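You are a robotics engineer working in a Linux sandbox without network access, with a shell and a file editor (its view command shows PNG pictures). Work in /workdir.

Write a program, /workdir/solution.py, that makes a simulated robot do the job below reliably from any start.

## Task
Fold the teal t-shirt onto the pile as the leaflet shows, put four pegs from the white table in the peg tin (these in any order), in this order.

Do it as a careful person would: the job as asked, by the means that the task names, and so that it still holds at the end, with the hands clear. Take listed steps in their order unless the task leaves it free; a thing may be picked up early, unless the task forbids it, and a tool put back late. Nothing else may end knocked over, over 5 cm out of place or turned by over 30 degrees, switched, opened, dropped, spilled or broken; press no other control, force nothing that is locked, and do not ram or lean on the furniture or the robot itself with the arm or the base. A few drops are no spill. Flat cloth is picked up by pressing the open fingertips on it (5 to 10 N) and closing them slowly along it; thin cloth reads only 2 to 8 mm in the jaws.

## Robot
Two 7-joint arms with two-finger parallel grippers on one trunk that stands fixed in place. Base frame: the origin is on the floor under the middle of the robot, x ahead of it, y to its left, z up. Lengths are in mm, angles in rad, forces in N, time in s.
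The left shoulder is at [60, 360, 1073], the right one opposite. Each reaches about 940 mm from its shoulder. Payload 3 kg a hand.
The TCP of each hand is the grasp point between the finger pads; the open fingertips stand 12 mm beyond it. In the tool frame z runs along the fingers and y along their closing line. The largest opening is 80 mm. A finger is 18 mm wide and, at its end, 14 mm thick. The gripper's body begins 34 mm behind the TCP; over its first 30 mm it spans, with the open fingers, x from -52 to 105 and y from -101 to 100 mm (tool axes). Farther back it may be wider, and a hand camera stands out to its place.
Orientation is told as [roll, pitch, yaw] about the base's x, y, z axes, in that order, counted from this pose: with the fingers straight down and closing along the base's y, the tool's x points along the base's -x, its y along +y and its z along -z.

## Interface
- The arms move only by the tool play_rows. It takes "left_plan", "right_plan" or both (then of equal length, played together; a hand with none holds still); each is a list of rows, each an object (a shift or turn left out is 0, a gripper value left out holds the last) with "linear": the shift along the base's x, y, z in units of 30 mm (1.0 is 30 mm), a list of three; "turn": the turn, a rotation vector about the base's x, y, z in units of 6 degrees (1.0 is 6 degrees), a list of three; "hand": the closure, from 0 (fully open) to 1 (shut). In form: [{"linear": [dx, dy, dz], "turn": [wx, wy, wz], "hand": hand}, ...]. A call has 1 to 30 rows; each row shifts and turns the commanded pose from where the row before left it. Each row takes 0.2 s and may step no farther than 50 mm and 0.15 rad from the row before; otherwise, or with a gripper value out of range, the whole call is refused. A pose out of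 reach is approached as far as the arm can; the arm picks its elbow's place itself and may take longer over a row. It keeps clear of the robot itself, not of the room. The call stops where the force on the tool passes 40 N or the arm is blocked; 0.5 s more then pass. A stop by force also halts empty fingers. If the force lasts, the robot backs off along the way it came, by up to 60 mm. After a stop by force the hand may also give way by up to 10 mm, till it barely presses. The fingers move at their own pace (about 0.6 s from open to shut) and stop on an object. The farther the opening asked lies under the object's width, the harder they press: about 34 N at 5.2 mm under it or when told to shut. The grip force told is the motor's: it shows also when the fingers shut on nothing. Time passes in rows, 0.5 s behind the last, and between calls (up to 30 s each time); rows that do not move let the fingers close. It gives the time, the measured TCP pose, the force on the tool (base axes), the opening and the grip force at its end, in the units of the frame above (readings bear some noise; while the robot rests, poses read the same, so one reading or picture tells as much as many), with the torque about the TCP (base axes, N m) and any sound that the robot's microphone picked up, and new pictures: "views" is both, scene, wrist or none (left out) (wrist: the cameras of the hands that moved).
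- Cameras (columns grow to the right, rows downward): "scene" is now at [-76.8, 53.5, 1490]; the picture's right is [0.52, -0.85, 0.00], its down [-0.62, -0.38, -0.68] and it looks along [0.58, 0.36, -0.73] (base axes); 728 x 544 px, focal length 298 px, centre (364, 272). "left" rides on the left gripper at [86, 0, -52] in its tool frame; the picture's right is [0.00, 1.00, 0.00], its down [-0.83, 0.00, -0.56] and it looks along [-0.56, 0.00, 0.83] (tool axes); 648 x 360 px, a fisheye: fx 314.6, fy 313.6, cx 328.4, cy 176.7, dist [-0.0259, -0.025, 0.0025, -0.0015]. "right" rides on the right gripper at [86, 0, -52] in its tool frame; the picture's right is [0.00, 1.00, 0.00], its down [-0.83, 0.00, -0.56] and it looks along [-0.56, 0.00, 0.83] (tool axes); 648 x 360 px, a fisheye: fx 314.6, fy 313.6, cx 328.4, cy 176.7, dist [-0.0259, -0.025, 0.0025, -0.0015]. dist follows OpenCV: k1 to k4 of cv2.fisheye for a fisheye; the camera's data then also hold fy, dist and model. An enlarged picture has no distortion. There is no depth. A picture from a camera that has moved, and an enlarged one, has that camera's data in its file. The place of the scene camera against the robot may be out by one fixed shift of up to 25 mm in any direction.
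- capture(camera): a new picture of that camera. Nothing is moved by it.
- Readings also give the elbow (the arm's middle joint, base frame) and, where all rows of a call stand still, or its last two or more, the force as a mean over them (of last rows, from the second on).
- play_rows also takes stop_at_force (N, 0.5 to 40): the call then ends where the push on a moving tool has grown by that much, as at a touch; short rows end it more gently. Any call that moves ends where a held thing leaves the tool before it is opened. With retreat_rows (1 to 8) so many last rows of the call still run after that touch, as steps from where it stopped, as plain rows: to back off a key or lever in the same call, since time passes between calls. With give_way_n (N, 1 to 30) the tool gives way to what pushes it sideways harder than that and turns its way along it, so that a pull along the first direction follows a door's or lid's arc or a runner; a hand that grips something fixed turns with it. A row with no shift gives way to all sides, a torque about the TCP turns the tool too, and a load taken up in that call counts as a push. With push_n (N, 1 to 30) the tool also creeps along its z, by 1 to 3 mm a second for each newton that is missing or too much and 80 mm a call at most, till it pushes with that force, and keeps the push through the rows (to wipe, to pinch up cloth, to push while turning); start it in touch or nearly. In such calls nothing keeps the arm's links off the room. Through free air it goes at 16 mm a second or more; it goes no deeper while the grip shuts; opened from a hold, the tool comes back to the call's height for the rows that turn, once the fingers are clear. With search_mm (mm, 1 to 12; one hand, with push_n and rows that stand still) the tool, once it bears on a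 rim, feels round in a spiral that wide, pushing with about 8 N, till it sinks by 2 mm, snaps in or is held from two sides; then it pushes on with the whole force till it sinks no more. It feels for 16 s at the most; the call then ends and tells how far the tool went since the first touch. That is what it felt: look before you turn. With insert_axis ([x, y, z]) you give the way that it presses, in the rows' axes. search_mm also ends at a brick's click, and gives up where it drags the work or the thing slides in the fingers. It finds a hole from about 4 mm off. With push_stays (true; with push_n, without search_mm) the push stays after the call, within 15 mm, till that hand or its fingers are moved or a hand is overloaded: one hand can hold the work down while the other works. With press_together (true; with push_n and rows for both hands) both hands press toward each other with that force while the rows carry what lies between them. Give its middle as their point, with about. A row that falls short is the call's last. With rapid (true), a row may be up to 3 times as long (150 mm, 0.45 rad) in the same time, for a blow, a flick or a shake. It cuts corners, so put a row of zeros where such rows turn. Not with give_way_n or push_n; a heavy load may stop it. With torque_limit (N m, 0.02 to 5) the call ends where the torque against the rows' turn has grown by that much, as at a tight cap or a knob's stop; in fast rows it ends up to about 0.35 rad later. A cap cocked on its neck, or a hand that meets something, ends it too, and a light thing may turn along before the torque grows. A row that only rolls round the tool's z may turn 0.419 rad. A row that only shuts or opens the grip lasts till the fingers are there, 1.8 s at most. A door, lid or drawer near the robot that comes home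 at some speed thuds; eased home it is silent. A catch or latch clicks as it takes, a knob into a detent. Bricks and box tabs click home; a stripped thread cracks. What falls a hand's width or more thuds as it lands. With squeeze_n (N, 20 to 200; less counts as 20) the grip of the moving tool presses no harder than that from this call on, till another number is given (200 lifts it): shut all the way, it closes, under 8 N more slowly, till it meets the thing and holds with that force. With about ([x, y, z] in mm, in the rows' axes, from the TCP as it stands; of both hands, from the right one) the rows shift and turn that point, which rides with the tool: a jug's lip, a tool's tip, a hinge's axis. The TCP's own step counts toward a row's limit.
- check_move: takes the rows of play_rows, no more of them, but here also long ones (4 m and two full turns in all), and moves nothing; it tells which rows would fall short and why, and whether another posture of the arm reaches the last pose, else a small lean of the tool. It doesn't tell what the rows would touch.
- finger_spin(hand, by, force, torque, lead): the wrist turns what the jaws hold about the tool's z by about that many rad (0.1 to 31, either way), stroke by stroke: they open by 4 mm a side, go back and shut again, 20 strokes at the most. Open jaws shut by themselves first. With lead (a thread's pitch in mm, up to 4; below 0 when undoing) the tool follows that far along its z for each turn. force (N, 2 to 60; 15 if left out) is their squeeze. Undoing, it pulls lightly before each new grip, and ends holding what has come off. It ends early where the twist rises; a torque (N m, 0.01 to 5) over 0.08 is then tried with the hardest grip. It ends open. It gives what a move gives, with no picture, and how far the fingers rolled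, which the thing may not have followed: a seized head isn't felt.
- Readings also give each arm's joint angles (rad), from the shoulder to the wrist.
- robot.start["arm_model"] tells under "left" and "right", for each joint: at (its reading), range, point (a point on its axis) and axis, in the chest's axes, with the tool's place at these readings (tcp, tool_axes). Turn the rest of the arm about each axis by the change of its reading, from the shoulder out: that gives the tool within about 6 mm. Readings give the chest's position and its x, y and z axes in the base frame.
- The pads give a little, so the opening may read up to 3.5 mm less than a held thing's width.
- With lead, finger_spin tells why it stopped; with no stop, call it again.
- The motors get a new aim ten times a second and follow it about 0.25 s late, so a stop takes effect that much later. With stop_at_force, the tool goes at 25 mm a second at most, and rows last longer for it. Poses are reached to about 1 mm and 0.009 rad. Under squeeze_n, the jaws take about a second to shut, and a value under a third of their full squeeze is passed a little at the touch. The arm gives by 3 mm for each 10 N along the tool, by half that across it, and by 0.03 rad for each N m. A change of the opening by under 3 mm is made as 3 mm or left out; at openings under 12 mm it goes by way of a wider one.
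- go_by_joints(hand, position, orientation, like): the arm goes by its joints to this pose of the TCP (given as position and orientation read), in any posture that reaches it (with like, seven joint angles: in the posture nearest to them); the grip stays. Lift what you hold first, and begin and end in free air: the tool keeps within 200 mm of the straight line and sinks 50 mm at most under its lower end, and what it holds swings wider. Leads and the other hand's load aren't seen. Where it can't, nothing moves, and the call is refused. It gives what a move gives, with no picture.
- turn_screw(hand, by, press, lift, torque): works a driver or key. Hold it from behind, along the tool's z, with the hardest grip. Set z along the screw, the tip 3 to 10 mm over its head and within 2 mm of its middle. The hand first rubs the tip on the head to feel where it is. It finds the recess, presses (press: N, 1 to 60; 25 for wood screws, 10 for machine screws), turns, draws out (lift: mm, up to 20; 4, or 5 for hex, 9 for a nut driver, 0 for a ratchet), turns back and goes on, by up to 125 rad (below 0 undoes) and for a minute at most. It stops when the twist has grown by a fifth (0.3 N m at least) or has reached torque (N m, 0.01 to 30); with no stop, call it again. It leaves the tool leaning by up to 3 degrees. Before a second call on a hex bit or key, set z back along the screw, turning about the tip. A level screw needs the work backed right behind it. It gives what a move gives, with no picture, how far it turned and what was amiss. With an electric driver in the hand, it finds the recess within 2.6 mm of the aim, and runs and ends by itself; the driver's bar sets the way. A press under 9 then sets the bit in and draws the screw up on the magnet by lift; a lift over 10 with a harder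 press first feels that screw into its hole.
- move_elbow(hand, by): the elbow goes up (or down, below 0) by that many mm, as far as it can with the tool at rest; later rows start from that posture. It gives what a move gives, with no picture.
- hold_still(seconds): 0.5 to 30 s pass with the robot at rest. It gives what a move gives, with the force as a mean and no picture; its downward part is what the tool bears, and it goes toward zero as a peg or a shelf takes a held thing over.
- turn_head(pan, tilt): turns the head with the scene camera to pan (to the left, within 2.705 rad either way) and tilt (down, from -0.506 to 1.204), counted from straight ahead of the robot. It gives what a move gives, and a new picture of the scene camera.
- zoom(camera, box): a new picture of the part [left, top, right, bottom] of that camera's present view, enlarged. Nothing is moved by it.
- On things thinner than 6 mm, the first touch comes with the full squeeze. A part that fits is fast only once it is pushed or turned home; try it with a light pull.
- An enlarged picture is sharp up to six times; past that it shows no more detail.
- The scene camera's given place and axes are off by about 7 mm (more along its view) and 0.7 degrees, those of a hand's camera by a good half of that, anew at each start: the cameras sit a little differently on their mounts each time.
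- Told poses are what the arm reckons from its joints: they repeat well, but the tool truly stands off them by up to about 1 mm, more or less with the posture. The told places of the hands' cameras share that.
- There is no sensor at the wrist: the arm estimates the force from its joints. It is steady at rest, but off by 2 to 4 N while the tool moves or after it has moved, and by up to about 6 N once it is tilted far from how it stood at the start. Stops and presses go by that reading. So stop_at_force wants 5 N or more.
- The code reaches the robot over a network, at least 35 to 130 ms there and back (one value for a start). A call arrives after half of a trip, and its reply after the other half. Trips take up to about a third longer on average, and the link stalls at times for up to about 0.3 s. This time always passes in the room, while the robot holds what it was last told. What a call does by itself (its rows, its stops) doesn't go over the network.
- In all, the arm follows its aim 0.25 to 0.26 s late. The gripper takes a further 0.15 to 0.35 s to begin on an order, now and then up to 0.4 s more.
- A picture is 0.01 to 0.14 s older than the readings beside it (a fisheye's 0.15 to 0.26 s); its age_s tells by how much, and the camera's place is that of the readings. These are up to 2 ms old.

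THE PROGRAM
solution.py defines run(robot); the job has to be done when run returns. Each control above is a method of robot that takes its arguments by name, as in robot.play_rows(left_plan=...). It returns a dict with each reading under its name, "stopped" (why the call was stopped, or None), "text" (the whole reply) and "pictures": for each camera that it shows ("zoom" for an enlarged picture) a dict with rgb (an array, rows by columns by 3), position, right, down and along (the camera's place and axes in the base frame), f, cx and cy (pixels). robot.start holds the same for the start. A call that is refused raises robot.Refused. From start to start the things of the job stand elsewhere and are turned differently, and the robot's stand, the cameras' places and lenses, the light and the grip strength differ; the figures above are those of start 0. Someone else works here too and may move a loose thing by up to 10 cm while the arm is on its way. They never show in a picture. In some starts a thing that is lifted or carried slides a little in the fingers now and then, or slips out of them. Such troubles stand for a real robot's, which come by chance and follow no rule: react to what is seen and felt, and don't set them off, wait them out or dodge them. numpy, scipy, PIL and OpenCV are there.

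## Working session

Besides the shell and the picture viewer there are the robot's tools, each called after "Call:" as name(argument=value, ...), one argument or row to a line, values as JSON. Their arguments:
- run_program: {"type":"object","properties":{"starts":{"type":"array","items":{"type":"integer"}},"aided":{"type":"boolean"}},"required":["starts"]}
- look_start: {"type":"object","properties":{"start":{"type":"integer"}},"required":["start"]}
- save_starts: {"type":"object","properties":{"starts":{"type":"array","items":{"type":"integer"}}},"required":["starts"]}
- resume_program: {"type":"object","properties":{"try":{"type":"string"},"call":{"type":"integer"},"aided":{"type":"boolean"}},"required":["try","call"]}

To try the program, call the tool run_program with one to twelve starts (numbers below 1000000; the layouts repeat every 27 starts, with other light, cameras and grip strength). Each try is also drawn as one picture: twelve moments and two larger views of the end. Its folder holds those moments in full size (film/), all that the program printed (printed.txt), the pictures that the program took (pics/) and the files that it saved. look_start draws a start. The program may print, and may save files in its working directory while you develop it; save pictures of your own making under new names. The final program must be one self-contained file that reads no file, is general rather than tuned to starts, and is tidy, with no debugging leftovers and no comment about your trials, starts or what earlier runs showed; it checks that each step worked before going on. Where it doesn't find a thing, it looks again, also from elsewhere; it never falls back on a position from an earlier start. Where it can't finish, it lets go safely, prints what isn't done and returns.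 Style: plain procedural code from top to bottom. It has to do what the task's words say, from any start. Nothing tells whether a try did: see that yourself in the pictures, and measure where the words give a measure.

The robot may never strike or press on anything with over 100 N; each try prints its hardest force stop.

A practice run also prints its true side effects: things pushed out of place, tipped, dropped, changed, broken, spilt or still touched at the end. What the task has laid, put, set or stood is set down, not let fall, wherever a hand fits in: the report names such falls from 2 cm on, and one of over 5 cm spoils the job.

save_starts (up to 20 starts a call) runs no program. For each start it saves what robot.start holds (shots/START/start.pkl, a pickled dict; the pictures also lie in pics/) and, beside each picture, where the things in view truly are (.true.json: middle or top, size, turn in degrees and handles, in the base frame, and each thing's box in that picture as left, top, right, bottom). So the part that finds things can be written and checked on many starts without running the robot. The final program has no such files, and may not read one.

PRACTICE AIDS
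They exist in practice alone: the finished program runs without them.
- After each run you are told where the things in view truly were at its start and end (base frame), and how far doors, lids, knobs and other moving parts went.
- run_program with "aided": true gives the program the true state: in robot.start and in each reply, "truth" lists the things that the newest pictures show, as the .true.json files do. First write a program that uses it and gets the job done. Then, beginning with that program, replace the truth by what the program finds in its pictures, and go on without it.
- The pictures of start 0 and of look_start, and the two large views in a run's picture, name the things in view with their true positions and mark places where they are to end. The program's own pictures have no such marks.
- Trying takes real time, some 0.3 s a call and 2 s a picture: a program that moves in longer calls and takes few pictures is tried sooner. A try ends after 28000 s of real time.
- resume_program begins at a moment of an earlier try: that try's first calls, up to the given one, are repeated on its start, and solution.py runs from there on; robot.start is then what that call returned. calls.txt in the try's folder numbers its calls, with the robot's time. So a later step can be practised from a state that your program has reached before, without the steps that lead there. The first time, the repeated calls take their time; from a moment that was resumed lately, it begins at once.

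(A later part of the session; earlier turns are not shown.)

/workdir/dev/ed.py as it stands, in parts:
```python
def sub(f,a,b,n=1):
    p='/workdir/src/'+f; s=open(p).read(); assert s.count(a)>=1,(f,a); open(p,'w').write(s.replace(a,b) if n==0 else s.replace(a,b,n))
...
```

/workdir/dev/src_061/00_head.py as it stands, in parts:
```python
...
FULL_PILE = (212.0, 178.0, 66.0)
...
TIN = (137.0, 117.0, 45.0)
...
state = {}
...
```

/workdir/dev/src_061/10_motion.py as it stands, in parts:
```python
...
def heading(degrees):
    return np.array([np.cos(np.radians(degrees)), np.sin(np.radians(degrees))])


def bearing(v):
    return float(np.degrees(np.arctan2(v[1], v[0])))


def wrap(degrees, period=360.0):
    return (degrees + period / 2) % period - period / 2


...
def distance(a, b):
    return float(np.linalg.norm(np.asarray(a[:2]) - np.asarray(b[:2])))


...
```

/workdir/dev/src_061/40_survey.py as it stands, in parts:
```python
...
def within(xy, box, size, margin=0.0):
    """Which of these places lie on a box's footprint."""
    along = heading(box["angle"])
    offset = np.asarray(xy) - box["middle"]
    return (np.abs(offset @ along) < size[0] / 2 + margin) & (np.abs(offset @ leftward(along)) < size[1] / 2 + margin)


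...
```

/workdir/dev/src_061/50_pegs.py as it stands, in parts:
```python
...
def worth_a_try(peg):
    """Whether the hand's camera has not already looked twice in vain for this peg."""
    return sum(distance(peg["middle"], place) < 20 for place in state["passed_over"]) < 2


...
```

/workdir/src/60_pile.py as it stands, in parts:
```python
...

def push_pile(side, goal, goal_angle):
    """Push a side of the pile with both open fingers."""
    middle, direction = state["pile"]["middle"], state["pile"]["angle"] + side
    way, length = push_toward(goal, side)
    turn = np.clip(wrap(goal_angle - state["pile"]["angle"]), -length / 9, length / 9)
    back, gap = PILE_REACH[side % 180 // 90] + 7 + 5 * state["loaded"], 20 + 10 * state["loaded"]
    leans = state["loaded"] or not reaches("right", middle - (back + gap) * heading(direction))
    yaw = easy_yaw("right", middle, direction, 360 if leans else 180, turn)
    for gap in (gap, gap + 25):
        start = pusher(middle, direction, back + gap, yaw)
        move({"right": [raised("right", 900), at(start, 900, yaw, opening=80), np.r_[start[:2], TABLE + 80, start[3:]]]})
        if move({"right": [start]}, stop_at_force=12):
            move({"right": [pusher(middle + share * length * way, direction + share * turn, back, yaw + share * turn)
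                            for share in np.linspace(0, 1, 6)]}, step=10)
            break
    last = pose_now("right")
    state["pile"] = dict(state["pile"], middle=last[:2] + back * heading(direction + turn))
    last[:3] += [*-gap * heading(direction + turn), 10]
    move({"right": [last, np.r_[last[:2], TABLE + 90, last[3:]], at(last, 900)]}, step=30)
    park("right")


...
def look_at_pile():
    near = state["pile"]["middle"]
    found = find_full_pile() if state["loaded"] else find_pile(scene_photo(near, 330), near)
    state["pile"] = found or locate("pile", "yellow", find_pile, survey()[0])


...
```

```bash
cd /workdir; for d in runs/061*; do echo "== $d"; grep -B14 -A3 -E "\] to_fold" $d/log.txt | grep -E "edges|to_fold|g1[0-9]|g2[0-9]|g3[0-9]" | sed -E 's/J\[[^]]*\]//g' | cut -c1-200; done
```

```text
== runs/061_start102
[506s 1676r] edges {'left': np.float64(4.381834406611088), 'right': np.float64(-2.7685166254090263)} length 228.6
[520s 1744r] #316 l [447, 5, 760, -87, 6, -12] F[1.7, 1.2, 11.2] o9.2 g20.4 r [447, -135, 760, 93, 5, 12] F[2.7, -0.1, 11.1] o8.3 g16.4 
[521s 1754r] #317 l [444, 5, 765, -88, 5, -12] F[3.1, -0.9, 2.1] o8.3 g17.9 r [443, -136, 765, 93, 4, 12] F[2.1, 1.9, -0.5] o7.9 g15.4 
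[521s 1754r] to_fold 206.4 -0.5
[527s 1818r] #318 l [345, -301, 1036, -87, 0, -17] F[1.1, -0.1, 1.2] o7.7 g17.1 r [360, -441, 1037, 93, -1, 17] F[2.6, -0.2, -1.3] o7.7 g15.7 
[531s 1864r] #320 l [541, -291, 825, -87, -11, -18] F[0.8, -1.2, -0.1] o7.7 g16.8 r [556, -431, 823, 93, -13, 17] F[0.6, -0.8, -1.6] o7.9 g15.7 
== runs/061_start103
[494s 1546r] edges {'left': np.float64(3.8650125532557595), 'right': np.float64(2.3187921940046903)} length 233.8
[506s 1591r] #296 l [530, 104, 759, -91, 6, -12] F[-1.9, 1.0, 6.9] o7.4 g26.1 r [526, -34, 760, 89, 6, 12] F[1.0, -0.9, 13.8] o8.2 g27.8 
[507s 1599r] #297 l [528, 105, 766, -91, 4, -12] F[-0.6, -0.6, -0.7] o7.4 g25.2 r [523, -35, 764, 89, 5, 11] F[1.4, 0.3, 2.6] o7.4 g24.8 
[507s 1599r] to_fold 209.1 4.0
[512s 1645r] #298 l [428, -207, 1037, -82, 2, -17] F[0.5, 0.7, -1.4] o7.4 g24.8 r [448, -345, 1036, 98, -2, 17] F[-0.6, 0.6, 1.2] o7.0 g23.5 
[515s 1681r] #300 l [624, -181, 826, -82, -10, -19] F[-1.2, 0.4, 0.3] o7.4 g24.5 r [645, -319, 824, 98, -15, 15] F[-0.6, -0.7, 3.4] o7.0 g23.6 
== runs/061_start104
[568s 1930r] edges {'left': np.float64(0.120455993464947), 'right': np.float64(-2.804179644243113)} length 225.4
[581s 1970r] #337 l [592, 188, 758, -86, 6, -12] F[2.4, -1.7, 6.5] o6.5 g18.2 r [599, 48, 760, 94, 5, 13] F[0.0, -0.6, 8.6] o7.2 g15.9 
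[582s 1976r] #338 l [590, 187, 768, -86, 6, -12] F[2.9, -2.2, -0.4] o6.3 g17.4 r [595, 47, 765, 93, 4, 12] F[0.9, -1.4, 0.1] o6.7 g14.0 
[582s 1976r] to_fold 205.4 -3.5
[587s 2006r] #339 l [507, -163, 1037, -78, 3, -17] F[0.3, -1.7, 1.9] o6.3 g17.2 r [539, -299, 1038, 102, -3, 16] F[0.6, -0.4, -0.8] o6.3 g13.4 
[591s 2032r] #341 l [699, -122, 824, -78, -8, -19] F[2.3, -1.1, -0.4] o6.1 g16.9 r [733, -257, 824, 102, -16, 14] F[0.0, 0.7, 1.1] o6.3 g13.8 
[1720s 4989r] edges {'left': -10, 'right': np.float64(1.0395598564428052)} length 216.6
[1731s 5017r] #961 l [596, 192, 761, -95, 5, -12] F[4.7, -1.6, 11.2] o8.0 g18.2 r [595, 53, 762, 85, 6, 12] F[4.2, -0.3, 10.7] o8.2 g23.5 
[1731s 5022r] #962 l [592, 192, 765, -95, 3, -13] F[2.2, -3.0, 0.2] o7.4 g17.6 r [591, 51, 765, 86, 6, 11] F[3.4, 0.5, 3.6] o7.4 g21.9 
[1731s 5022r] to_fold 200.2 -10.7
[1737s 5054r] #963 l [497, -139, 1036, -83, 2, -17] F[0.6, -2.7, 1.3] o7.2 g17.2 r [505, -280, 1035, 97, -2, 17] F[0.1, -0.4, 0.2] o7.2 g21.6 
[1741s 5078r] #965 l [694, -118, 824, -83, -10, -18] F[0.8, -2.1, -0.2] o7.4 g16.6 r [700, -257, 824, 97, -14, 15] F[0.9, 0.6, 0.7] o7.2 g21.0 
== runs/061_start105
[350s 1225r] edges {'left': np.float64(10.08538507028591), 'right': np.float64(0.517033234673034)} length 221.2
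[362s 1293r] #228 l [470, 83, 761, -89, 6, -12] F[0.4, 0.8, 13.8] o8.5 g24.3 r [461, -57, 759, 91, 5, 12] F[-0.3, 0.8, 10.2] o7.5 g16.4 
[363s 1302r] #229 l [468, 83, 764, -90, 5, -12] F[-0.3, -1.2, 1.5] o8.2 g24.0 r [461, -57, 766, 90, 5, 12] F[0.6, 0.9, 0.1] o7.2 g16.1 
[363s 1302r] to_fold 193.6 -6.2
[367s 1351r] #230 l [410, -236, 1036, -82, 2, -17] F[-0.5, 0.7, -0.7] o8.0 g23.9 r [438, -373, 1037, 98, -2, 17] F[0.1, 3.1, -0.4] o7.0 g15.5 
[371s 1399r] #232 l [606, -209, 824, -82, -9, -18] F[1.5, 0.1, -0.3] o7.5 g22.1 r [636, -346, 824, 98, -14, 15] F[0.2, 0.2, -0.2] o7.0 g15.8 
== runs/061_start85
[458s 1578r] edges {'left': np.float64(4.184764236787313), 'right': -10} length 224.3
[470s 1636r] #274 l [456, 75, 759, -89, 6, -12] F[-0.5, -0.2, 8.0] o7.1 g16.5 r [446, -65, 758, 92, 5, 12] F[2.5, 1.2, 5.5] o6.9 g20.6 
[471s 1646r] #275 l [453, 76, 766, -88, 5, -11] F[0.6, -1.4, -0.1] o6.7 g15.0 r [443, -65, 766, 91, 5, 12] F[1.4, 0.7, -1.0] o6.7 g20.5 
[471s 1646r] to_fold 205.8 -4.7
[476s 1699r] #276 l [343, -303, 1038, -81, 3, -17] F[0.4, 0.6, -0.8] o6.4 g14.8 r [378, -439, 1038, 99, -3, 17] F[0.2, 1.3, -1.5] o6.4 g19.6 
[480s 1749r] #278 l [536, -271, 823, -81, -9, -19] F[-0.1, -0.1, -1.1] o6.4 g15.1 r [573, -407, 824, 99, -15, 15] F[-0.5, 2.6, -0.2] o6.7 g20.0 
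== runs/061_start88
[417s 1383r] edges {'left': np.float64(4.426812411722455), 'right': np.float64(-1.5804488897098632)} length 227.7
[429s 1439r] #250 l [444, 65, 759, -87, 6, -12] F[-0.3, -0.6, 10.1] o8.1 g31.4 r [447, -73, 758, 93, 5, 12] F[-1.3, 2.9, 8.5] o7.0 g30.2 
[430s 1453r] #251 l [441, 67, 766, -87, 5, -12] F[0.0, -1.9, 0.2] o7.8 g30.6 r [443, -74, 765, 93, 4, 12] F[0.1, 3.0, -0.7] o6.8 g29.3 
[430s 1453r] to_fold 205.2 -0.8
[435s 1509r] #252 l [410, -301, 1038, -73, 5, -16] F[1.5, -1.8, 0.1] o7.8 g30.0 r [454, -434, 1038, 107, -5, 16] F[-2.1, 2.3, -2.4] o6.5 g29.6 
[439s 1562r] #254 l [597, -246, 824, -73, -6, -20] F[1.2, -0.7, -0.4] o7.8 g29.3 r [645, -377, 825, 107, -16, 12] F[-0.8, 0.6, 0.0] o6.5 g29.4 
== runs/061_start89
[655s 2158r] edges {'left': np.float64(3.8413627133727575), 'right': np.float64(-0.38157520095773906)} length 226.9
[666s 2193r] #395 l [499, 97, 759, -91, 5, -12] F[0.1, 1.3, 9.3] o7.6 g28.3 r [493, -42, 759, 89, 6, 12] F[1.6, -0.2, 9.1] o7.2 g31.3 
[668s 2204r] #396 l [498, 97, 765, -91, 5, -12] F[-0.8, 0.5, 0.2] o7.2 g26.8 r [489, -43, 766, 88, 5, 12] F[-0.4, 0.8, 0.5] o7.2 g30.9 
[668s 2204r] to_fold 203.6 -1.8
[673s 2235r] #397 l [401, -215, 1036, -87, 1, -17] F[0.1, 0.3, -0.7] o6.8 g25.6 r [411, -354, 1036, 93, -1, 17] F[-0.7, 0.9, -0.2] o7.2 g29.9 
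[676s 2263r] #399 l [597, -207, 825, -87, -11, -18] F[0.7, -1.2, -1.1] o6.8 g26.0 r [610, -346, 824, 93, -13, 17] F[-0.5, 0.3, -0.3] o7.2 g30.1 
[1755s 4996r] edges {'left': -10, 'right': np.float64(10.888683434018064)} length 229.1
[1768s 5023r] #989 l [494, 121, 759, -95, 4, -12] F[-0.3, 1.7, 7.7] o7.6 g28.4 r [502, -20, 760, 85, 6, 11] F[0.2, 1.1, 9.2] o7.6 g33.4 
[1769s 5027r] #990 l [492, 121, 766, -95, 4, -12] F[0.9, 1.0, -1.1] o7.6 g27.7 r [500, -21, 766, 84, 6, 12] F[-0.7, 1.6, 0.8] o7.2 g31.8 
[1769s 5027r] to_fold 206.6 -0.6
[1774s 5053r] #991 l [420, -206, 1036, -92, -1, -17] F[0.1, 2.5, -1.2] o7.2 g27.6 r [393, -345, 1036, 88, 1, 17] F[-0.7, 1.2, -1.0] o7.2 g32.1 
[1778s 5075r] #993 l [616, -214, 825, -92, -13, -17] F[0.2, -0.3, -1.1] o7.2 g27.8 r [592, -353, 824, 88, -12, 18] F[-1.7, -0.4, -0.3] o7.2 g31.4 
== runs/061_start93
[544s 1895r] edges {'left': np.float64(-4.6821578709756375), 'right': np.float64(3.4719761860110303)} length 238.4
[561s 1955r] #310 l [581, 259, 761, -83, 7, -12] F[2.8, -0.8, 10.6] o6.6 g31.8 r [605, 121, 757, 97, 4, 13] F[-1.0, 0.1, 4.9] o7.3 g12.9 
[562s 1961r] #311 l [576, 258, 765, -83, 6, -11] F[0.2, 0.1, 1.6] o6.3 g30.5 r [604, 120, 768, 97, 3, 12] F[-2.0, -0.6, 1.9] o6.9 g12.1 
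[562s 1961r] to_fold 217.6 7.1
[566s 1992r] #312 l [525, -39, 1036, -93, -1, -17] F[0.5, 0.0, -1.6] o5.9 g29.8  r [508, -180, 1037, 87, 1, 17] F[-1.3, 1.5, 0.6] o6.9 g11.8 
[570s 2016r] #314 l [721, -51, 826, -93, -13, -16] F[0.5, -0.3, 0.2] o5.9 g29.7 r [707, -189, 825, 87, -11, 17] F[-4.7, -0.2, 2.7] o6.9 g11.1 
== runs/061_start94
[332s 1223r] edges {'left': np.float64(7.977949456692183), 'right': np.float64(-1.7465705120031916)} length 224.2
[344s 1272r] #217 l [452, 57, 759, -90, 6, -12] F[2.7, -1.7, 7.9] o8.6 g24.6 r [443, -82, 759, 90, 6, 12] F[-1.0, 0.1, 9.9] o8.4 g25.3 
[344s 1281r] #218 l [450, 58, 766, -90, 4, -12] F[1.3, -1.7, -0.5] o8.4 g25.2 r [440, -84, 765, 90, 5, 12] F[-1.4, 2.2, 0.3] o7.7 g22.8 
[344s 1281r] to_fold 199.3 -3.8
[350s 1352r] #219 l [377, -286, 1036, -77, 4, -16] F[2.0, -1.0, 0.7] o8.1 g25.1 r [418, -419, 1037, 103, -4, 17] F[-1.1, 2.4, -0.9] o7.3 g22.3 
[354s 1399r] #221 l [570, -242, 824, -77, -8, -19] F[1.1, 1.0, -0.4] o8.1 g24.7 r [611, -375, 824, 103, -16, 14] F[-1.6, 1.3, -0.6] o7.3 g22.9 
== runs/061_start96
[418s 1321r] edges {'left': np.float64(4.061259898516994), 'right': -10} length 225.8
[433s 1403r] #259 l [457, 149, 759, -89, 6, -12] F[1.7, 0.1, 9.8] o7.1 g11.6 r [445, 10, 759, 91, 5, 12] F[-0.8, -0.4, 13.0] o8.5 g17.4 
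[434s 1411r] #260 l [456, 150, 766, -90, 5, -12] F[-0.3, -1.6, 1.3] o6.2 g9.5 r [443, 10, 765, 90, 4, 12] F[0.4, 1.0, 2.6] o7.6 g15.3 
[434s 1411r] to_fold 206.9 -3.9
[438s 1474r] #261 l [398, -148, 1037, -106, -5, -16] F[0.1, 0.0, 0.8] o5.3 g20.9  r [371, -286, 1037, 74, 5, 16] F[-0.2, 1.2, 0.8] o7.6 g14.9 
[441s 1513r] #263 l [587, -201, 823, -106, -16, -13] F[0.2, -1.0, 0.5] o5.3 g20.8 r [563, -340, 824, 74, -7, 20] F[-1.3, 0.7, 0.6] o7.6 g15.6 
== runs/061_start97
[475s 1641r] edges {'left': np.float64(5.850280703798433), 'right': np.float64(2.0569280527231957)} length 229.3
[487s 1700r] #299 l [453, 70, 760, -91, 5, -12] F[1.5, -0.3, 8.7] o8.6 g12.6 r [446, -69, 760, 89, 5, 12] F[2.3, -0.5, 7.6] o8.6 g21.7 
[487s 1710r] #300 l [450, 70, 765, -91, 4, -12] F[0.3, 0.5, -1.1] o7.6 g10.2 r [445, -70, 766, 89, 5, 12] F[2.8, -0.3, 0.4] o8.0 g21.5 
[487s 1710r] to_fold 203.3 0.2
[493s 1790r] #301 l [403, -404, 1038, -58, 10, -15] F[0.3, 3.2, -2.7] o7.4 g10.0 r [479, -521, 1038, 122, -9, 15] F[1.7, 0.5, -0.9] o7.6 g20.8 
[497s 1843r] #303 l [568, -301, 825, -58, -1, -21] F[0.9, 1.9, -1.8] o7.2 g9.4 r [647, -416, 824, 122, -19, 8] F[1.1, -0.5, -0.2] o7.6 g20.6 
== runs/061_start99
[453s 1719r] edges {'left': np.float64(4.018216358603008), 'right': np.float64(-2.3144060794261816)} length 227.9
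[465s 1777r] #280 l [446, 35, 760, -90, 6, -12] F[-0.1, -0.1, 10.9] o6.6 g15.8 r [441, -104, 760, 90, 6, 12] F[2.0, 1.8, 11.1] o8.2 g14.7 
[466s 1785r] #281 l [443, 36, 765, -90, 5, -12] F[1.1, -1.2, 1.0] o5.6 g13.5 r [437, -104, 765, 90, 4, 12] F[0.3, 1.0, 0.7] o7.9 g13.6 
[466s 1785r] to_fold 205.7 -1.0
[471s 1843r] #282 l [371, -289, 1037, -82, 2, -17] F[0.1, -1.1, -0.1] o5.3 g22.1 r [397, -426, 1036, 97, -2, 17] F[1.4, 0.3, -0.8] o7.6 g12.5 
[475s 1879r] #284 l [567, -261, 825, -82, -9, -19] F[0.4, -1.6, 0.2] o5.0 g22.1 r [593, -399, 824, 98, -14, 15] F[-0.6, 0.9, -0.7] o7.6 g12.9 
```

```bash
cd /workdir/src; cat 99_dev.py 50_pegs.py 20_vision.py 30_calibrate.py; cat /tmp/x8.py; cat mk.sh
```

```text
import time as _time, pickle as _pickle
_t0=_time.time()
def log(*a):
    with open('log.txt','a') as f: print(f"[{state['readings']['time']:.0f}s {_time.time()-_t0:.0f}r]",*[np.round(x,1).tolist() if isinstance(x,(np.ndarray,float)) else x for x in a],file=f)
_call=call
def call(control,**a):
    r=_call(control,**a); state['n']=state.get('n',0)+1
    bad=[k for k in r if 'out of reach' in k]
    if control in('play_rows',):
        hs=[h for h in HANDS if h+'_plan' in a]
        log('#%d'%state['n'],*[f"{h[0]} {np.round(pose_now(h)[:6]).astype(int).tolist()} F{r[h+'_ft_force']} o{r[h+'_opening']} g{r[h+'_grasp_force']}"+(" J%s"%np.round(r[h+'_joint angles'],1).tolist() if bad or abs(r[h+'_joint angles'][2])>0.6 else "") for h in hs],(r['stopped'] or '')[:110],*[k[:30]+str(r[k])[:150] for k in bad])
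    return r
def truth(name):
    return [t for t in state['readings'].get('truth',[]) if t['name']==name]
_sp=scene_photo
def scene_photo(*a):
    state['last']=_sp(*a); return state['last']
def note(mask,*a,pts=None,z=743.,centre=None,half=330):
    t=truth('teal t-shirt'); t={k:t[0].get(k) for k in('own_corners','corners','neck','top_z')} if t else None
    state['k']=state.get('k',0)+1; log('NOTE',state['k'],*a,t)
    _pickle.dump(dict(mask=np.packbits(mask),a=a,t=t,edge=state['edge'],hem=state.get('hem'),n=state['n']),open('note%02d.pkl'%state['k'],'wb'))
    k=half/300; xy=grid([state['edge'][0]+220,state['hem'][1]] if centre is None else centre,half,k); im=top_view(state['last'],xy,z).copy()
    if pts is None and len(a) and np.shape(a[0])==(3,): pts=laid(a[0],SHIRT)
    for q in ([] if pts is None else pts): cv2.circle(im,tuple(((xy[0,0]-q)/k)[::-1].astype(int).tolist()),1,(255,0,0),-1)
    cv2.putText(im,' '.join('%.2f'%x if isinstance(x,float) else str(x)[:22] for x in a[1:]),(2,30),0,0.9,(255,255,0),2)
    cv2.imwrite('note%02d.jpg'%state['k'],im[...,::-1])
def dump(name='state.pkl'):
    _pickle.dump({k:v for k,v in state.items() if k not in('robot','readings','last','photo','views')},open(name,'wb')); log('DUMP',name,state['n'])
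IDS={109400642: 0, 104040621: 1, 107899949: 2, 107840547: 3, 104160389: 4, 102760661: 5, 106380316: 6, 103700939: 7, 107760340: 8, 101130925: 9, 101260904: 10, 102540187: 11, 102110407: 12, 109020159: 13, 108270344: 14, 107120305: 15, 101279964: 16, 109130986: 17, 107430252: 18, 105580085: 19, 103810908: 20, 106140023: 21, 106550617: 22, 106950227: 23, 104980164: 24, 100860626: 25, 100530762: 26}
def ident(robot):
    return IDS.get(int(round(robot.start["right_position"][2]*10))*10000+int(round(robot.start["left_position"][2]*10))%10000,-1)
def hemline(shape,mask):
    p=in_pattern(shape,mask); return np.array([p[np.abs(p[:,1]-v)<8,0].min(initial=99) for v in(-135,-70,0,70,135)]).astype(int)
_ph=photo
def photo(*a):
    state['photo']=_ph(*a); return state['photo']
def note_pile(shirt):
    state['k']=state.get('k',0)+1; im=np.maximum(state['views'][1],state['views'][-1]).astype(np.uint8)
    scene_photo(state['pile']['middle'],170,790); t=truth('teal t-shirt'); y=truth('folded yellow t-shirt')
    ax=np.array([heading(state['pile']['angle']),heading(state['pile']['angle']+90)]).T
    rel=lambda P:[np.r_[(np.array(p[:2])-state['pile']['middle'])@ax,p[2]].round().astype(int).tolist() for p in P]
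    if t: log('TRUE',state['k'],'corners',rel(t[0]['corners']),'own',rel(t[0]['own_corners']),'neck',rel([t[0]['neck']]),t[0]['top_z'],'yellow',rel([q['centre'] for q in y]),[round(wrap(q['yaw']+90-state['pile']['angle'],180)) for q in y])
    _pickle.dump(dict(shirt=np.packbits(shirt),t=t,y=y,pile=state['pile']),open('pile%02d.pkl'%state['k'],'wb'))
    cv2.rectangle(im,(105,86),(295,314),(255,0,0),1); cv2.imwrite('note%02d.jpg'%state['k'],im[30:-30,30:-30,::-1])
    note(np.zeros(1,bool),centre=state['pile']['middle'],half=170,z=795.)
def after(step):
    log('AFTER',step.__name__,'hem',state.get('hem'),'edge',state['edge'],'home',state['home']['middle'],state['home']['angle'],'pile',state['pile']['middle'],state['pile']['angle'])
    if step is shirt_onto_pile and 'hem' in state:
        scene_photo(state['pile']['middle'],170,790); note(np.zeros(1,bool),centre=state['pile']['middle'],half=170,z=795.); dump()


def hanging():
    p=(pose_now('left')+pose_now('right'))/2; pic=scene_photo(p,190,p[2]-120); state['k']=state.get('k',0)+1
    t=truth('teal t-shirt'); log('HANG',state['k'],t[0]['own_corners'] if t else None)
    cv2.imwrite('note%02d.jpg'%state['k'],cv2.resize(pic['rgb'],(600,600))[...,::-1])
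def snap(tag='',half=200,z=800.,centre=None):
    pic=scene_photo(state['pile']['middle'] if centre is None else centre,half,z); state['k']=state.get('k',0)+1
    t=truth('teal t-shirt'); ax=np.array([heading(state['pile']['angle']),heading(state['pile']['angle']+90)]).T
    rel=lambda P:[np.r_[(np.array(p[:2])-state['pile']['middle'])@ax,p[2]-782].round().astype(int).tolist() for p in P]
    if t: log('SNAP',state['k'],tag,'corners',rel(t[0]['corners']),'own',rel(t[0]['own_corners']),'neck',rel([t[0]['neck']]),t[0]['top_z']-782)
    im=pic['rgb']; im=cv2.resize(im,(600,600*im.shape[0]//im.shape[1])).copy(); cv2.putText(im,tag,(2,30),0,0.9,(255,255,0),2)
    cv2.imwrite('note%02d.jpg'%state['k'],im[...,::-1])

# ---------------------------------------------------------------- pegs

def holds_peg(hand):
    return 5 < reading(hand, "opening") < 26


def pick_peg(hand, peg, lean=0.0):
    """Take a peg across its middle, with the fingers leaning along it by that angle."""
    for _ in range(3):
        yaw = easy_yaw(hand, peg["middle"], peg["angle"])
        move({hand: [raised(hand, 880), at(peg["middle"], 880, yaw, opening=80)]})
        close = find_pegs(photo(hand), grid(peg["middle"], 150, 1.0), 1.0)
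        close = [other for other in close if other["free"]]
        if not close:
            state["passed_over"].append(peg["middle"])
            return False
        expected, peg = peg, min(close, key=lambda other: distance(other["middle"], peg["middle"]))
        if distance(peg["middle"], expected["middle"]) < 15:
            break
    yaw = easy_yaw(hand, peg["middle"], peg["angle"])
    leaning = lean * heading(yaw)
    move({hand: [at(peg["middle"], TABLE + 50, yaw, leaning, 40)]})
    if move({hand: [at(peg["middle"], TABLE + 16, yaw, leaning)]}, stop_at_force=15):
        set_jaws([hand], 0, squeeze_n=40)
    move({hand: [raised(hand, PEG_CARRY)]}, step=25)
    if not holds_peg(hand):
        set_jaws([hand], 60)
    return holds_peg(hand)


def worth_a_try(peg):
    """Whether the hand's camera has not already looked twice in vain for this peg."""
    return sum(distance(peg["middle"], place) < 20 for place in state["passed_over"]) < 2


def carry_peg(hand, pose):
    """Carry the peg to above its place, as low as the things on the way allow."""
    start = pose_now(hand)
    way = start[:2] + np.linspace(0, 1, 40)[:, None] * (pose[:2] - start[:2])
    height = on_map(state["heights"], way).max()
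    move({hand: [raised(hand, height), np.r_[pose[:2], max(height, pose[2]), pose[3:]], pose]}, step=35)
    return holds_peg(hand)


def set_peg_down(hand, floor, highest):
    """Lower the peg till it rests, and let go unless it rests too high."""
    pose = pose_now(hand)
    move({hand: [np.r_[pose[:2], floor + 16, pose[3:]]]}, stop_at_force=7)
    rests = reading(hand, "position")[2] < highest
    if rests:
        set_jaws([hand], 30)
    move({hand: [raised(hand, 830)]}, step=20)
    return rests


def shift_peg(hand, peg, spot):
    """Lay a peg on another spot of the table."""
    if pick_peg(hand, peg) and carry_peg(hand, at(spot, PEG_CARRY, easy_yaw(hand, spot, bearing(spot - SHOULDER[hand])))):
        set_peg_down(hand, TABLE, np.inf)


def peg_into_tin(peg, count):
    """Lay a peg in the tin; the pegs go side by side in two layers."""
    def place():
        outward = unit(state["tin"]["middle"] - SHOULDER["left"])
        spot = state["tin"]["middle"] - 6 * outward + (13 if count % 2 else -13) * leftward(outward)
        pose = with_reach("left", at(spot, TABLE + 30, bearing(outward)))
        pose[2] = TABLE + 70
        return pose

    if not pick_peg("left", peg, min(22, np.linalg.norm(place()[4:6]))):
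        return False
    for attempt in range(3):
        if not carry_peg("left", place()):
            return False
        if set_peg_down("left", TABLE + 4, TABLE + 52 + 20 * attempt):
            return True
        state["tin"] = locate("tin", "red", find_tin, survey()[0])
    return False


def free_spot(allowed, near):
    """The allowed spot with room for a peg and the fingers that is nearest to a place."""
    for room in (75, 60, 48):
        spots = MAP[allowed & (state["room"] > room)]
        if len(spots):
            return spots[np.argmin(np.linalg.norm(spots - near, axis=1))]
    return None


def hand_over_spot(peg):
    return free_spot(in_reach("left", MAP) & in_reach("right", MAP), peg["middle"])


def clear_pegs(area, hands=HANDS):
    """Move the pegs that can be taken out of an area of the map, to the tin's side where they can get there."""
    state["passed_over"] = []
    for _ in range(12):
        pegs = [peg for peg in survey(hands)[1] if peg["free"] and worth_a_try(peg) and on_map(area, peg["middle"])
                and any(reaches(hand, peg["middle"], 10) for hand in hands)]
        if not pegs:
            return
        peg = max(pegs, key=lambda other: other["middle"][1])
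        spots = {hand: free_spot(in_reach(hand, MAP) & ~area, [500, 450 * SIDE[hand]]) for hand in hands}
        hand = next((hand for hand in hands if spots[hand] is not None), None)
        if hand is None:
            return
        if not reaches(hand, peg["middle"], 10):
            hand = HANDS[hand == "left"]
            spots[hand] = hand_over_spot(peg)
        if spots[hand] is None:
            return
        shift_peg(hand, peg, spots[hand])


def loose_pegs(expected):
    """The pegs on the table; if some are expected and the scene camera shows none, they are sought from above."""
    seen, pegs = survey()
    state["tin"] = locate("tin", "red", find_tin, seen)

    def whole(found):
        return [peg for peg in found if peg["misfit"] < 12 and worth_a_try(peg) and not within(peg["middle"], state["tin"], TIN)]

    if expected and not whole(pegs):
        pegs = [peg for picture in views_from_above() for peg in find_pegs(picture, MAP, MAP_STEP) if peg["free"]]
    return whole(pegs)


def pegs_into_tin():
    """Put the pegs in the tin; those on the far side of the table are first laid within the left hand's reach."""
    count, state["passed_over"] = 0, []
    for _ in range(20):
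        pegs = loose_pegs(count < 4)
        if not pegs:
            break
        peg = max(pegs, key=lambda other: other["middle"][1])
        if reaches("left", peg["middle"], 15):
            count += peg_into_tin(peg, count)
        elif reaches("right", peg["middle"], 25) and hand_over_spot(peg) is not None:
            shift_peg("right", peg, hand_over_spot(peg))
        else:
            break
    if count < 4 or pegs:
        raise GiveUp("%d were laid in it and %d are seen on the table" % (count, len(pegs)))

# ---------------------------------------------------------------- pictures

def corrected(picture):
    """A picture's camera place and axes, with the error found for its mount taken out."""
    error = state["mounts"][picture["camera"]]
    axes = np.array([picture["right"], picture["down"], picture["along"]]).T
    return picture["position"] + axes @ error[:3], axes @ Rotation.from_rotvec(error[3:] / 1000).as_matrix()


def project(picture, points):
    """The pixels at which a picture shows these points."""
    place, axes = corrected(picture)
    x, y, z = np.moveaxis((np.asarray(points, float) - place) @ axes, -1, 0)
    if picture.get("model") == "fisheye":
        radius = np.hypot(x, y) + 1e-9
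        angle = np.arctan2(radius, z)
        scale = angle * np.polyval([*picture["dist"][::-1], 1], angle ** 2) / radius
    else:
        scale = 1 / np.maximum(z, 1.0)
    return np.stack([picture["cx"] + picture["f"] * scale * x,
                     picture["cy"] + picture.get("fy", picture["f"]) * scale * y], -1) - 0.5


def photo(camera, box=None):
    """A new picture, or the enlarged part of one."""
    if box is None:
        picture = call("capture", camera=camera)["pictures"][camera]
    else:
        picture = call("zoom", camera=camera, box=[int(v) for v in box])["pictures"]["zoom"]
    return dict(picture, camera=camera)


def scene_photo(centre, half, z=TABLE):
    """The scene camera's enlarged picture of a square on the table."""
    corners = [[centre[0] + i * half, centre[1] + j * half, z] for i in (-1, 1) for j in (-1, 1)]
    pixels = project(state["overview"], corners)
    height, width = state["overview"]["rgb"].shape[:2]
    return photo("scene", [*np.maximum(pixels.min(0), 0), *np.minimum(pixels.max(0), [width, height])])


def viewpoint(xy, z, yaw):
    """The pose that puts a hand's camera at a place, with a view from straight below it on toward the yaw."""
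    pose = at(xy, z, yaw, -12 * heading(yaw))
    pose[:3] -= turn_of(pose).apply(WRIST_CAMERA)
    return pose


def views_from_above():
    """Pictures of the table from the hands' cameras, for what the scene camera does not show."""
    pictures = []
    for y in (220, 560):
        move({hand: [raised(hand, 1100), viewpoint([edge_at(y * SIDE[hand]) + 60, y * SIDE[hand]], 1200, 0)] for hand in HANDS})
        pictures += [photo(hand) for hand in HANDS]
    park(*HANDS)
    return pictures


def grid(centre, half, step):
    """The x and y of a square map seen from above, with the robot at the bottom."""
    offsets = np.arange(half, -half - step / 2, -step)
    return np.stack(np.meshgrid(centre[0] + offsets, centre[1] + offsets, indexing="ij"), -1)


def lifted(xy, z):
    xy = np.asarray(xy, float)
    return np.concatenate([xy, np.broadcast_to(z, xy.shape[:-1])[..., None]], -1)


def top_view(picture, xy, z):
    """The picture's colours at these places of a level plane; black where it does not show them."""
    pixels = project(picture, lifted(xy, z)).astype(np.float32)
    return cv2.remap(picture["rgb"], pixels[..., 0], pixels[..., 1], cv2.INTER_LINEAR)


# ---------------------------------------------------------------- finding how the cameras sit

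def disc(radius):
    return cv2.getStructuringElement(cv2.MORPH_ELLIPSE, (2 * int(radius) + 1,) * 2)


def opened(mask, radius):
    return cv2.morphologyEx(mask.astype(np.uint8), cv2.MORPH_OPEN, disc(radius)) > 0


def closed(mask, radius):
    return cv2.morphologyEx(mask.astype(np.uint8), cv2.MORPH_CLOSE, disc(radius)) > 0


def hull(cells, shape):
    """The mask of the convex hull round these rows and columns."""
    mask = np.zeros(shape, np.uint8)
    if len(cells):
        cv2.fillConvexPoly(mask, cv2.convexHull(cells[:, ::-1].astype(np.int32)), 1)
    return mask > 0


def largest(mask):
    return (blobs(mask) or [mask])[0]


def blobs(mask, least=1):
    """The connected parts of a mask, the largest first."""
    labels, count = ndimage.label(mask)
    sizes = np.bincount(labels.ravel(), minlength=count + 1)[1:]
    return [labels == i + 1 for i in np.argsort(-sizes) if sizes[i] >= least]


def black_part(picture, expected, across, half, thinnest, area, ratio, share):
    """The pixel at the middle of a black part of the gripper, sought on a plane through where it should be."""
    points = expected + grid([0, 0], half, 0.4) @ across
    pixels = project(picture, points).astype(np.float32)
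    view = cv2.remap(picture["rgb"], pixels[..., 0], pixels[..., 1], cv2.INTER_LINEAR, borderValue=(128, 128, 128))
    light = cv2.GaussianBlur(view.max(-1), (0, 0), 1)
    black = opened(light < (1 - share) * np.percentile(light, 3) + share * np.percentile(light, 65), thinnest / 0.8)
    middles = [points[part].mean(0) for part in blobs(black) if area / ratio < part.sum() * 0.16 < area * ratio]
    return project(picture, min(middles, key=lambda p: np.linalg.norm(p - expected))) if middles else None


def sightings(picture, pose, ratio):
    """Where a picture shows a hand's camera housing, or in its own camera the two finger pads,
    if they look as large as they should to within that ratio."""
    turn = turn_of(pose)
    if picture["camera"] == "scene":
        points = [pose[:3] + turn.apply(CAMERA_HOUSING)]
        axes = np.linalg.svd([points[0] - picture["position"]])[2][1:]
        pixels = [black_part(picture, points[0], axes, 60, 17, 720, ratio, 0.23)]
    else:
        points = [pose[:3] + turn.apply(PAD * [1, side, 1]) for side in (-1, 1)]
        pixels = [black_part(picture, point, turn.as_matrix().T[1:], 28, 8, 370, ratio, 0.47) for point in points]
    return [(picture, point, pixel) for point, pixel in zip(points, pixels) if pixel is not None]


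def fit_mount(camera, seen):
    """Fit a camera's mounting error to the sightings; it is kept only if three of them agree with it."""
    usual = np.array([15, 15, 15, 8, 8, 8] if camera == "scene" else [3, 3, 5, 4, 4, 4])

    def misses(error):
        state["mounts"][camera] = error
        return np.array([(project(picture, point) - pixel) * np.linalg.norm(point - picture["position"]) / picture["f"]
                         for picture, point, pixel in seen]).reshape(-1, 2)

    error = before = state["mounts"][camera]
    for spread in (20, 5, 2, 1):
        weights = 2 / np.hypot(1, np.linalg.norm(misses(error), axis=1, keepdims=True) / spread) ** 2
        error = least_squares(lambda e: np.r_[(misses(e) * weights).ravel(), e / usual], error).x
    agree = np.count_nonzero(np.linalg.norm(misses(error), axis=1) < 2)
    state["mounts"][camera] = error if agree >= 3 else before


def learn_white(picture):
    """Keep the colour in which a camera sees the white table."""
    place, axes = corrected(picture)
    view = top_view(picture, grid(place[:2] + axes[:2, 2] * (place[2] - TABLE) / -axes[2, 2], 200, 4), TABLE)
    pixels = view.reshape(-1, 3) + 1.0
    pixels = pixels[(pixels.min(1) > 0.65 * pixels.max(1)) & (pixels.max(1) > 50)]
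    if len(pixels) < 100:
        raise GiveUp("the white table is not in view")
    state["white"][picture["camera"]] = np.median(pixels[pixels.sum(1) >= np.median(pixels.sum(1))], axis=0)


def calibrate():
    """Show both hands to the cameras in a few places, and so find the cameras' mounting errors."""
    move({hand: [raised(hand, 1100), rest_pose(hand)] for hand in HANDS})
    state["overview"] = dict(call("turn_head", pan=0.0, tilt=0.78)["pictures"]["scene"], camera="scene")
    learn_white(state["overview"])
    eye = state["overview"]["position"]
    shots = {camera: [] for camera in state["mounts"]}
    for x, y, z in ((480, 330, 880), (590, 160, 880), (440, 140, 1020), (430, 140, 880)):
        ways = {}
        for hand in HANDS:
            sight = np.array([x, y * SIDE[hand], z]) - eye
            lean = np.degrees(np.arctan2(-sight[2], np.hypot(*sight[:2]))) - 12
            ways[hand] = [at([x, y * SIDE[hand]], z, bearing(sight), -lean * unit(sight[:2]), 80)]
        move(ways)
        for hand in HANDS:
            pose, own = pose_now(hand), photo(hand)
            housing = pose[:3] + turn_of(pose).apply(CAMERA_HOUSING)
            shots["scene"].append((scene_photo(housing, 90, housing[2]), pose))
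            shots[hand].append((own, pose))
            if x > 550:
                learn_white(own)
    park(*HANDS)
    for camera in shots:
        for ratio in (1.8, 1.3):
            fit_mount(camera, [seen for picture, pose in shots[camera] for seen in sightings(picture, pose, ratio)])

def setup(robot): pass
_lp=look_at_pile
def look_at_pile():
    l=state['loaded']; state['loaded']=False; _lp(); state['loaded']=l
def run(robot):
    state.update(robot=robot,readings=dict(robot.start),opening=dict.fromkeys(HANDS,80.0),white={},steps=[],loaded=False,mounts={c:np.zeros(6) for c in('scene',*HANDS)})
    look_around(); choose_work_place()
    place,angle,aside=dock_for(state['hem']); log('PILE dock',place,angle,aside,state['edge'])
    log('PILE end',slide_pile(place,angle,15))
    state['loaded']=True
    log('PILE end',slide_pile(state['home']['middle'],state['home']['angle'],20),state['home']['angle'])
#!/bin/bash
# builds a development solution.py: all parts + dev hooks + stdin
cd /workdir/src; cat [0-8]*.py 99_dev.py - > /workdir/solution.py; python3 -m py_compile /workdir/solution.py
```

```bash
cd /workdir; cp -r src dev/src_061b; cat dev/ed.py; cat > /tmp/e.py <<'E'
from ed import *
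sub('60_pile.py','''    turn = np.clip(wrap(goal_angle - state["pile"]["angle"]), -length / 9, length / 9)
''','''    slant = wrap(bearing(way) - direction)
    turn = np.clip(wrap(goal_angle - state["pile"]["angle"]), max(-length / 9, slant - 29), min(length / 9, slant + 29))
''')
sub('60_pile.py','''    state["pile"] = dict(state["pile"], middle=last[:2] + back * heading(direction + turn))
    last[:3] += [*-gap * heading(direction + turn), 10]
''','''    direction += wrap(last[3] - yaw)
    state["pile"] = {"middle": last[:2] + back * heading(direction), "angle": wrap(direction - side)}
    last[:3] += [*-gap * heading(direction), 10]
''')
sub('60_pile.py','''    look_at_pile()
    for _ in range(14):
        if distance(state["pile"]["middle"], goal) < tolerance:
            break
''','''    look_at_pile()
    beyond = 0
    for _ in range(14):
        before = state["pile"]["middle"]
        if distance(before, goal) < tolerance:
            break
''')
sub('60_pile.py','''        push_pile(side, goal, goal_angle)
        look_at_pile()
''','''        push_pile(side, goal + beyond * heading(state["pile"]["angle"] + side), goal_angle)
        look_at_pile()
        beyond = min(beyond + 10, 20) if distance(state["pile"]["middle"], before) < 3 else 0
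''')
E
cd dev && PYTHONPATH=. python3 /tmp/e.py; cd ..; grep -n "misfit" src/60_pile.py src/85_stack.py src/70_shirt.py | head -20; sed -n '/AFTER shirt/,$p' runs/061_start103/log.txt | cut -c1-190
```

```text
def sub(f,a,b,n=1):
    p='/workdir/src/'+f; s=open(p).read(); assert s.count(a)>=1,(f,a); open(p,'w').write(s.replace(a,b) if n==0 else s.replace(a,b,n))
def fn(f,name,new):
    """replace a top-level function"""
    import re
    p='/workdir/src/'+f; s=open(p).read()
    m=re.search(r'^def %s\(.*?(?=^def |^# ----|\Z)'%name,s,re.S|re.M); assert m,(f,name)
    tail=s[m.end():]; open(p,'w').write(s[:m.start()]+((new.strip('\n')+('\n\n\n' if tail else '\n')) if new else '')+tail)
def add(f,new):
    p='/workdir/src/'+f; s=open(p).read().rstrip('\n'); open(p,'w').write(s+'\n\n\n'+new.strip('\n')+'\n')
src/85_stack.py:89:def misfit_on_pile():
src/85_stack.py:136:        misfit = misfit_on_pile() if state["loaded"] else np.inf
src/85_stack.py:137:        log('MISFIT', 100 * misfit)
src/85_stack.py:138:        if not state["loaded"] or (misfit > (1.0 if has_time(1300) else 1.2) and has_time(300)):
src/85_stack.py:141:    if misfit > 1.2:
src/70_shirt.py:41:    def misfit(shape):
src/70_shirt.py:47:    fit = minimize(misfit, start, method="Nelder-Mead", options={"initial_simplex": start + np.eye(4, 3) * 8})
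[596s 1894r] AFTER shirt_onto_pile hem [869.0, 0.0] edge [479.0, 0.0] home [671.3, -387.7] -8.0 pile [665.9, -392.9] -4.0
[596s 1895r] NOTE 15 None
[596s 1895r] DUMP state.pkl 334
[601s 1902r] #339 l [551, 541, 880, 19, 0, 0] F[0.6, 1.0, -0.6] o79.6 g0.1 
[602s 1904r] #341 l [552, 539, 790, 21, 8, 3] F[0.2, 0.2, 0.4] o39.4 g0.1 
[605s 1906r] #342 l [553, 539, 756, 21, 8, 3] F[0.9, -0.8, 0.2] o39.4 g0.0 
[606s 1907r] #343 l [553, 539, 756, 21, 8, 3] F[1.0, -0.9, 0.1] o15.6 g36.2 
[607s 1908r] #344 l [552, 539, 798, 21, 8, 3] F[0.5, 0.0, -0.2] o15.6 g35.5 
[610s 1912r] #345 l [840, 593, 810, 18, 9, 3] F[0.0, -0.1, -1.4] o15.6 g36.3 
[613s 1914r] #346 l [841, 593, 760, 18, 9, 3] F[1.4, -0.2, 0.3] o15.6 g35.6 
[614s 1915r] #347 l [841, 593, 760, 18, 9, 3] F[1.0, -0.2, -0.1] o30.4 g0.1 
[615s 1916r] #348 l [840, 592, 830, 18, 9, 3] F[1.4, 0.1, -1.2] o30.4 g0.0 
[619s 1919r] #349 l [392, 601, 1100, 0, 0, 0] F[0.0, 0.1, -0.5] o30.4 g0.1 
[624s 1926r] #354 l [654, 510, 881, 13, 0, 0] F[0.9, 0.5, -0.5] o80.0 g0.0 
[626s 1928r] #356 l [654, 507, 789, 14, 9, 2] F[1.3, 0.9, -0.7] o40.2 g0.1 
[628s 1930r] #357 l [654, 508, 755, 14, 9, 2] F[1.1, 0.8, -0.5] o40.2 g0.0 
[630s 1931r] #358 l [654, 508, 755, 14, 9, 2] F[1.0, 0.7, -0.6] o15.6 g35.6 
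[630s 1932r] #359 l [655, 508, 799, 14, 9, 2] F[1.5, 1.5, -1.1] o15.6 g36.1 
[633s 1935r] #360 l [833, 618, 810, 18, 9, 3] F[0.5, -0.1, -1.1] o15.6 g36.1 
[635s 1938r] #361 l [832, 617, 773, 18, 9, 3] F[-0.5, 0.0, 0.7] o15.6 g35.6 stopped in row 2 (left hand): the force on the tool changed by as much as was asked; the commanded pose now li
[636s 1940r] #362 l [832, 617, 773, 18, 9, 3] F[-0.4, 0.3, 0.5] o29.6 g0.0 
[638s 1941r] #363 l [833, 618, 830, 18, 9, 3] F[1.2, -0.2, -0.2] o29.6 g0.0 
[641s 1943r] #364 l [389, 600, 1099, 0, 0, 0] F[1.7, 0.7, -1.1] o29.6 g0.1 
[645s 1951r] #369 l [555, 450, 881, 8, 0, 0] F[0.2, 1.6, -0.7] o80.0 g0.1 
[647s 1954r] #371 l [555, 450, 791, 9, 9, 1] F[0.6, 1.1, 0.0] o40.2 g0.2 
[650s 1956r] #372 l [555, 449, 755, 9, 9, 1] F[0.1, 0.9, 1.0] o40.2 g0.1 
[651s 1958r] #373 l [555, 449, 755, 9, 9, 1] F[0.2, 1.2, 0.9] o15.6 g35.9 
[652s 1959r] #374 l [556, 449, 799, 9, 9, 1] F[0.3, 0.1, -0.4] o15.6 g36.7 
[655s 1963r] #375 l [840, 592, 810, 17, 9, 3] F[-0.3, 0.0, -0.8] o15.6 g36.1 
[657s 1966r] #376 l [840, 592, 774, 17, 9, 3] F[0.2, 0.9, 1.4] o15.6 g36.1 stopped in row 2 (left hand): the force on the tool changed by as much as was asked; the commanded pose now li
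[658s 1967r] #377 l [839, 592, 774, 17, 9, 3] F[0.1, 0.9, 0.8] o29.6 g0.0 
[660s 1968r] #378 l [840, 593, 829, 17, 9, 2] F[1.5, 0.4, -0.4] o29.6 g0.1 
[663s 1971r] #379 l [390, 600, 1101, 0, 0, 0] F[0.9, -0.1, -1.9] o29.6 g0.0 
[667s 1978r] #384 l [552, 367, 881, 0, 0, 0] F[0.6, 1.1, 0.4] o80.0 g0.1 
[669s 1981r] #386 l [553, 369, 790, 2, 9, 0] F[-0.3, -0.2, -0.7] o39.8 g0.0 
[671s 1982r] #387 l [553, 368, 756, 2, 9, 0] F[0.8, 0.4, 0.6] o39.8 g0.1 
[672s 1984r] #388 l [553, 368, 756, 2, 9, 0] F[0.6, 0.7, 0.4] o15.6 g36.1 
[673s 1985r] #389 l [553, 368, 798, 2, 9, 0] F[1.2, -0.7, -0.1] o15.6 g35.8 
[676s 1989r] #390 l [832, 617, 811, 18, 8, 3] F[0.5, -0.3, -0.4] o15.6 g35.7 
[678s 1992r] #391 l [833, 618, 789, 18, 8, 3] F[0.7, -0.1, 0.3] o15.6 g36.0 stopped in row 2 (left hand): the force on the tool changed by as much as was asked; the commanded pose now li
[680s 1993r] #392 l [832, 617, 789, 18, 8, 3] F[0.1, -0.1, -0.3] o29.6 g0.0 
[681s 1994r] #393 l [832, 617, 829, 18, 8, 3] F[1.4, -0.1, -0.6] o29.6 g0.0 
[685s 1997r] #394 l [391, 600, 1100, 0, 0, 0] F[-0.3, 1.4, -0.4] o29.6 g0.1 
[690s 2004r] #399 r [715, -312, 879, 0, 0, 0] F[0.6, -1.6, 0.2] o80.0 g0.1 
[693s 2008r] #401 r [391, -600, 1101, 0, 0, 0] F[0.8, -1.7, 1.6] o80.0 g0.1 
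[698s 2016r] #406 r [715, -313, 880, 0, 0, 0] F[-0.1, -1.6, 2.2] o80.0 g0.1 
[702s 2019r] #408 r [391, -599, 1099, 0, 0, 0] F[1.5, -1.2, 1.8] o80.0 g0.0 
[702s 2023r] AFTER pegs_into_tin hem [869.0, 0.0] edge [479.0, 0.0] home [671.3, -387.7] -8.0 pile [665.9, -392.9] -4.0
```

```bash
cd /workdir; cat > /tmp/e.py <<'E'
from ed import *
sub('50_pegs.py','''        return [peg for peg in found if peg["misfit"] < 12 and worth_a_try(peg) and not within(peg["middle"], state["tin"], TIN)]
''','''        return [peg for peg in found if peg["misfit"] < 12 and worth_a_try(peg)
                and not within(peg["middle"], state["tin"], TIN) and not within(peg["middle"], state["pile"], FULL_PILE)]
''')
E
cd dev && PYTHONPATH=. python3 /tmp/e.py; cd ../src; sed -i "s/log('PILE end',slide_pile(state\['home'\]\['middle'\],state\['home'\]\['angle'\],20),state\['home'\]\['angle'\])/return_pile(); log('PILE home',state['home']['middle'],state['home']['angle'])/" /tmp/x8.py; tail -3 /tmp/x8.py; ./mk.sh < /tmp/x8.py
```

```text
    log('PILE end',slide_pile(place,angle,15))
    state['loaded']=True
    return_pile(); log('PILE home',state['home']['middle'],state['home']['angle'])
```

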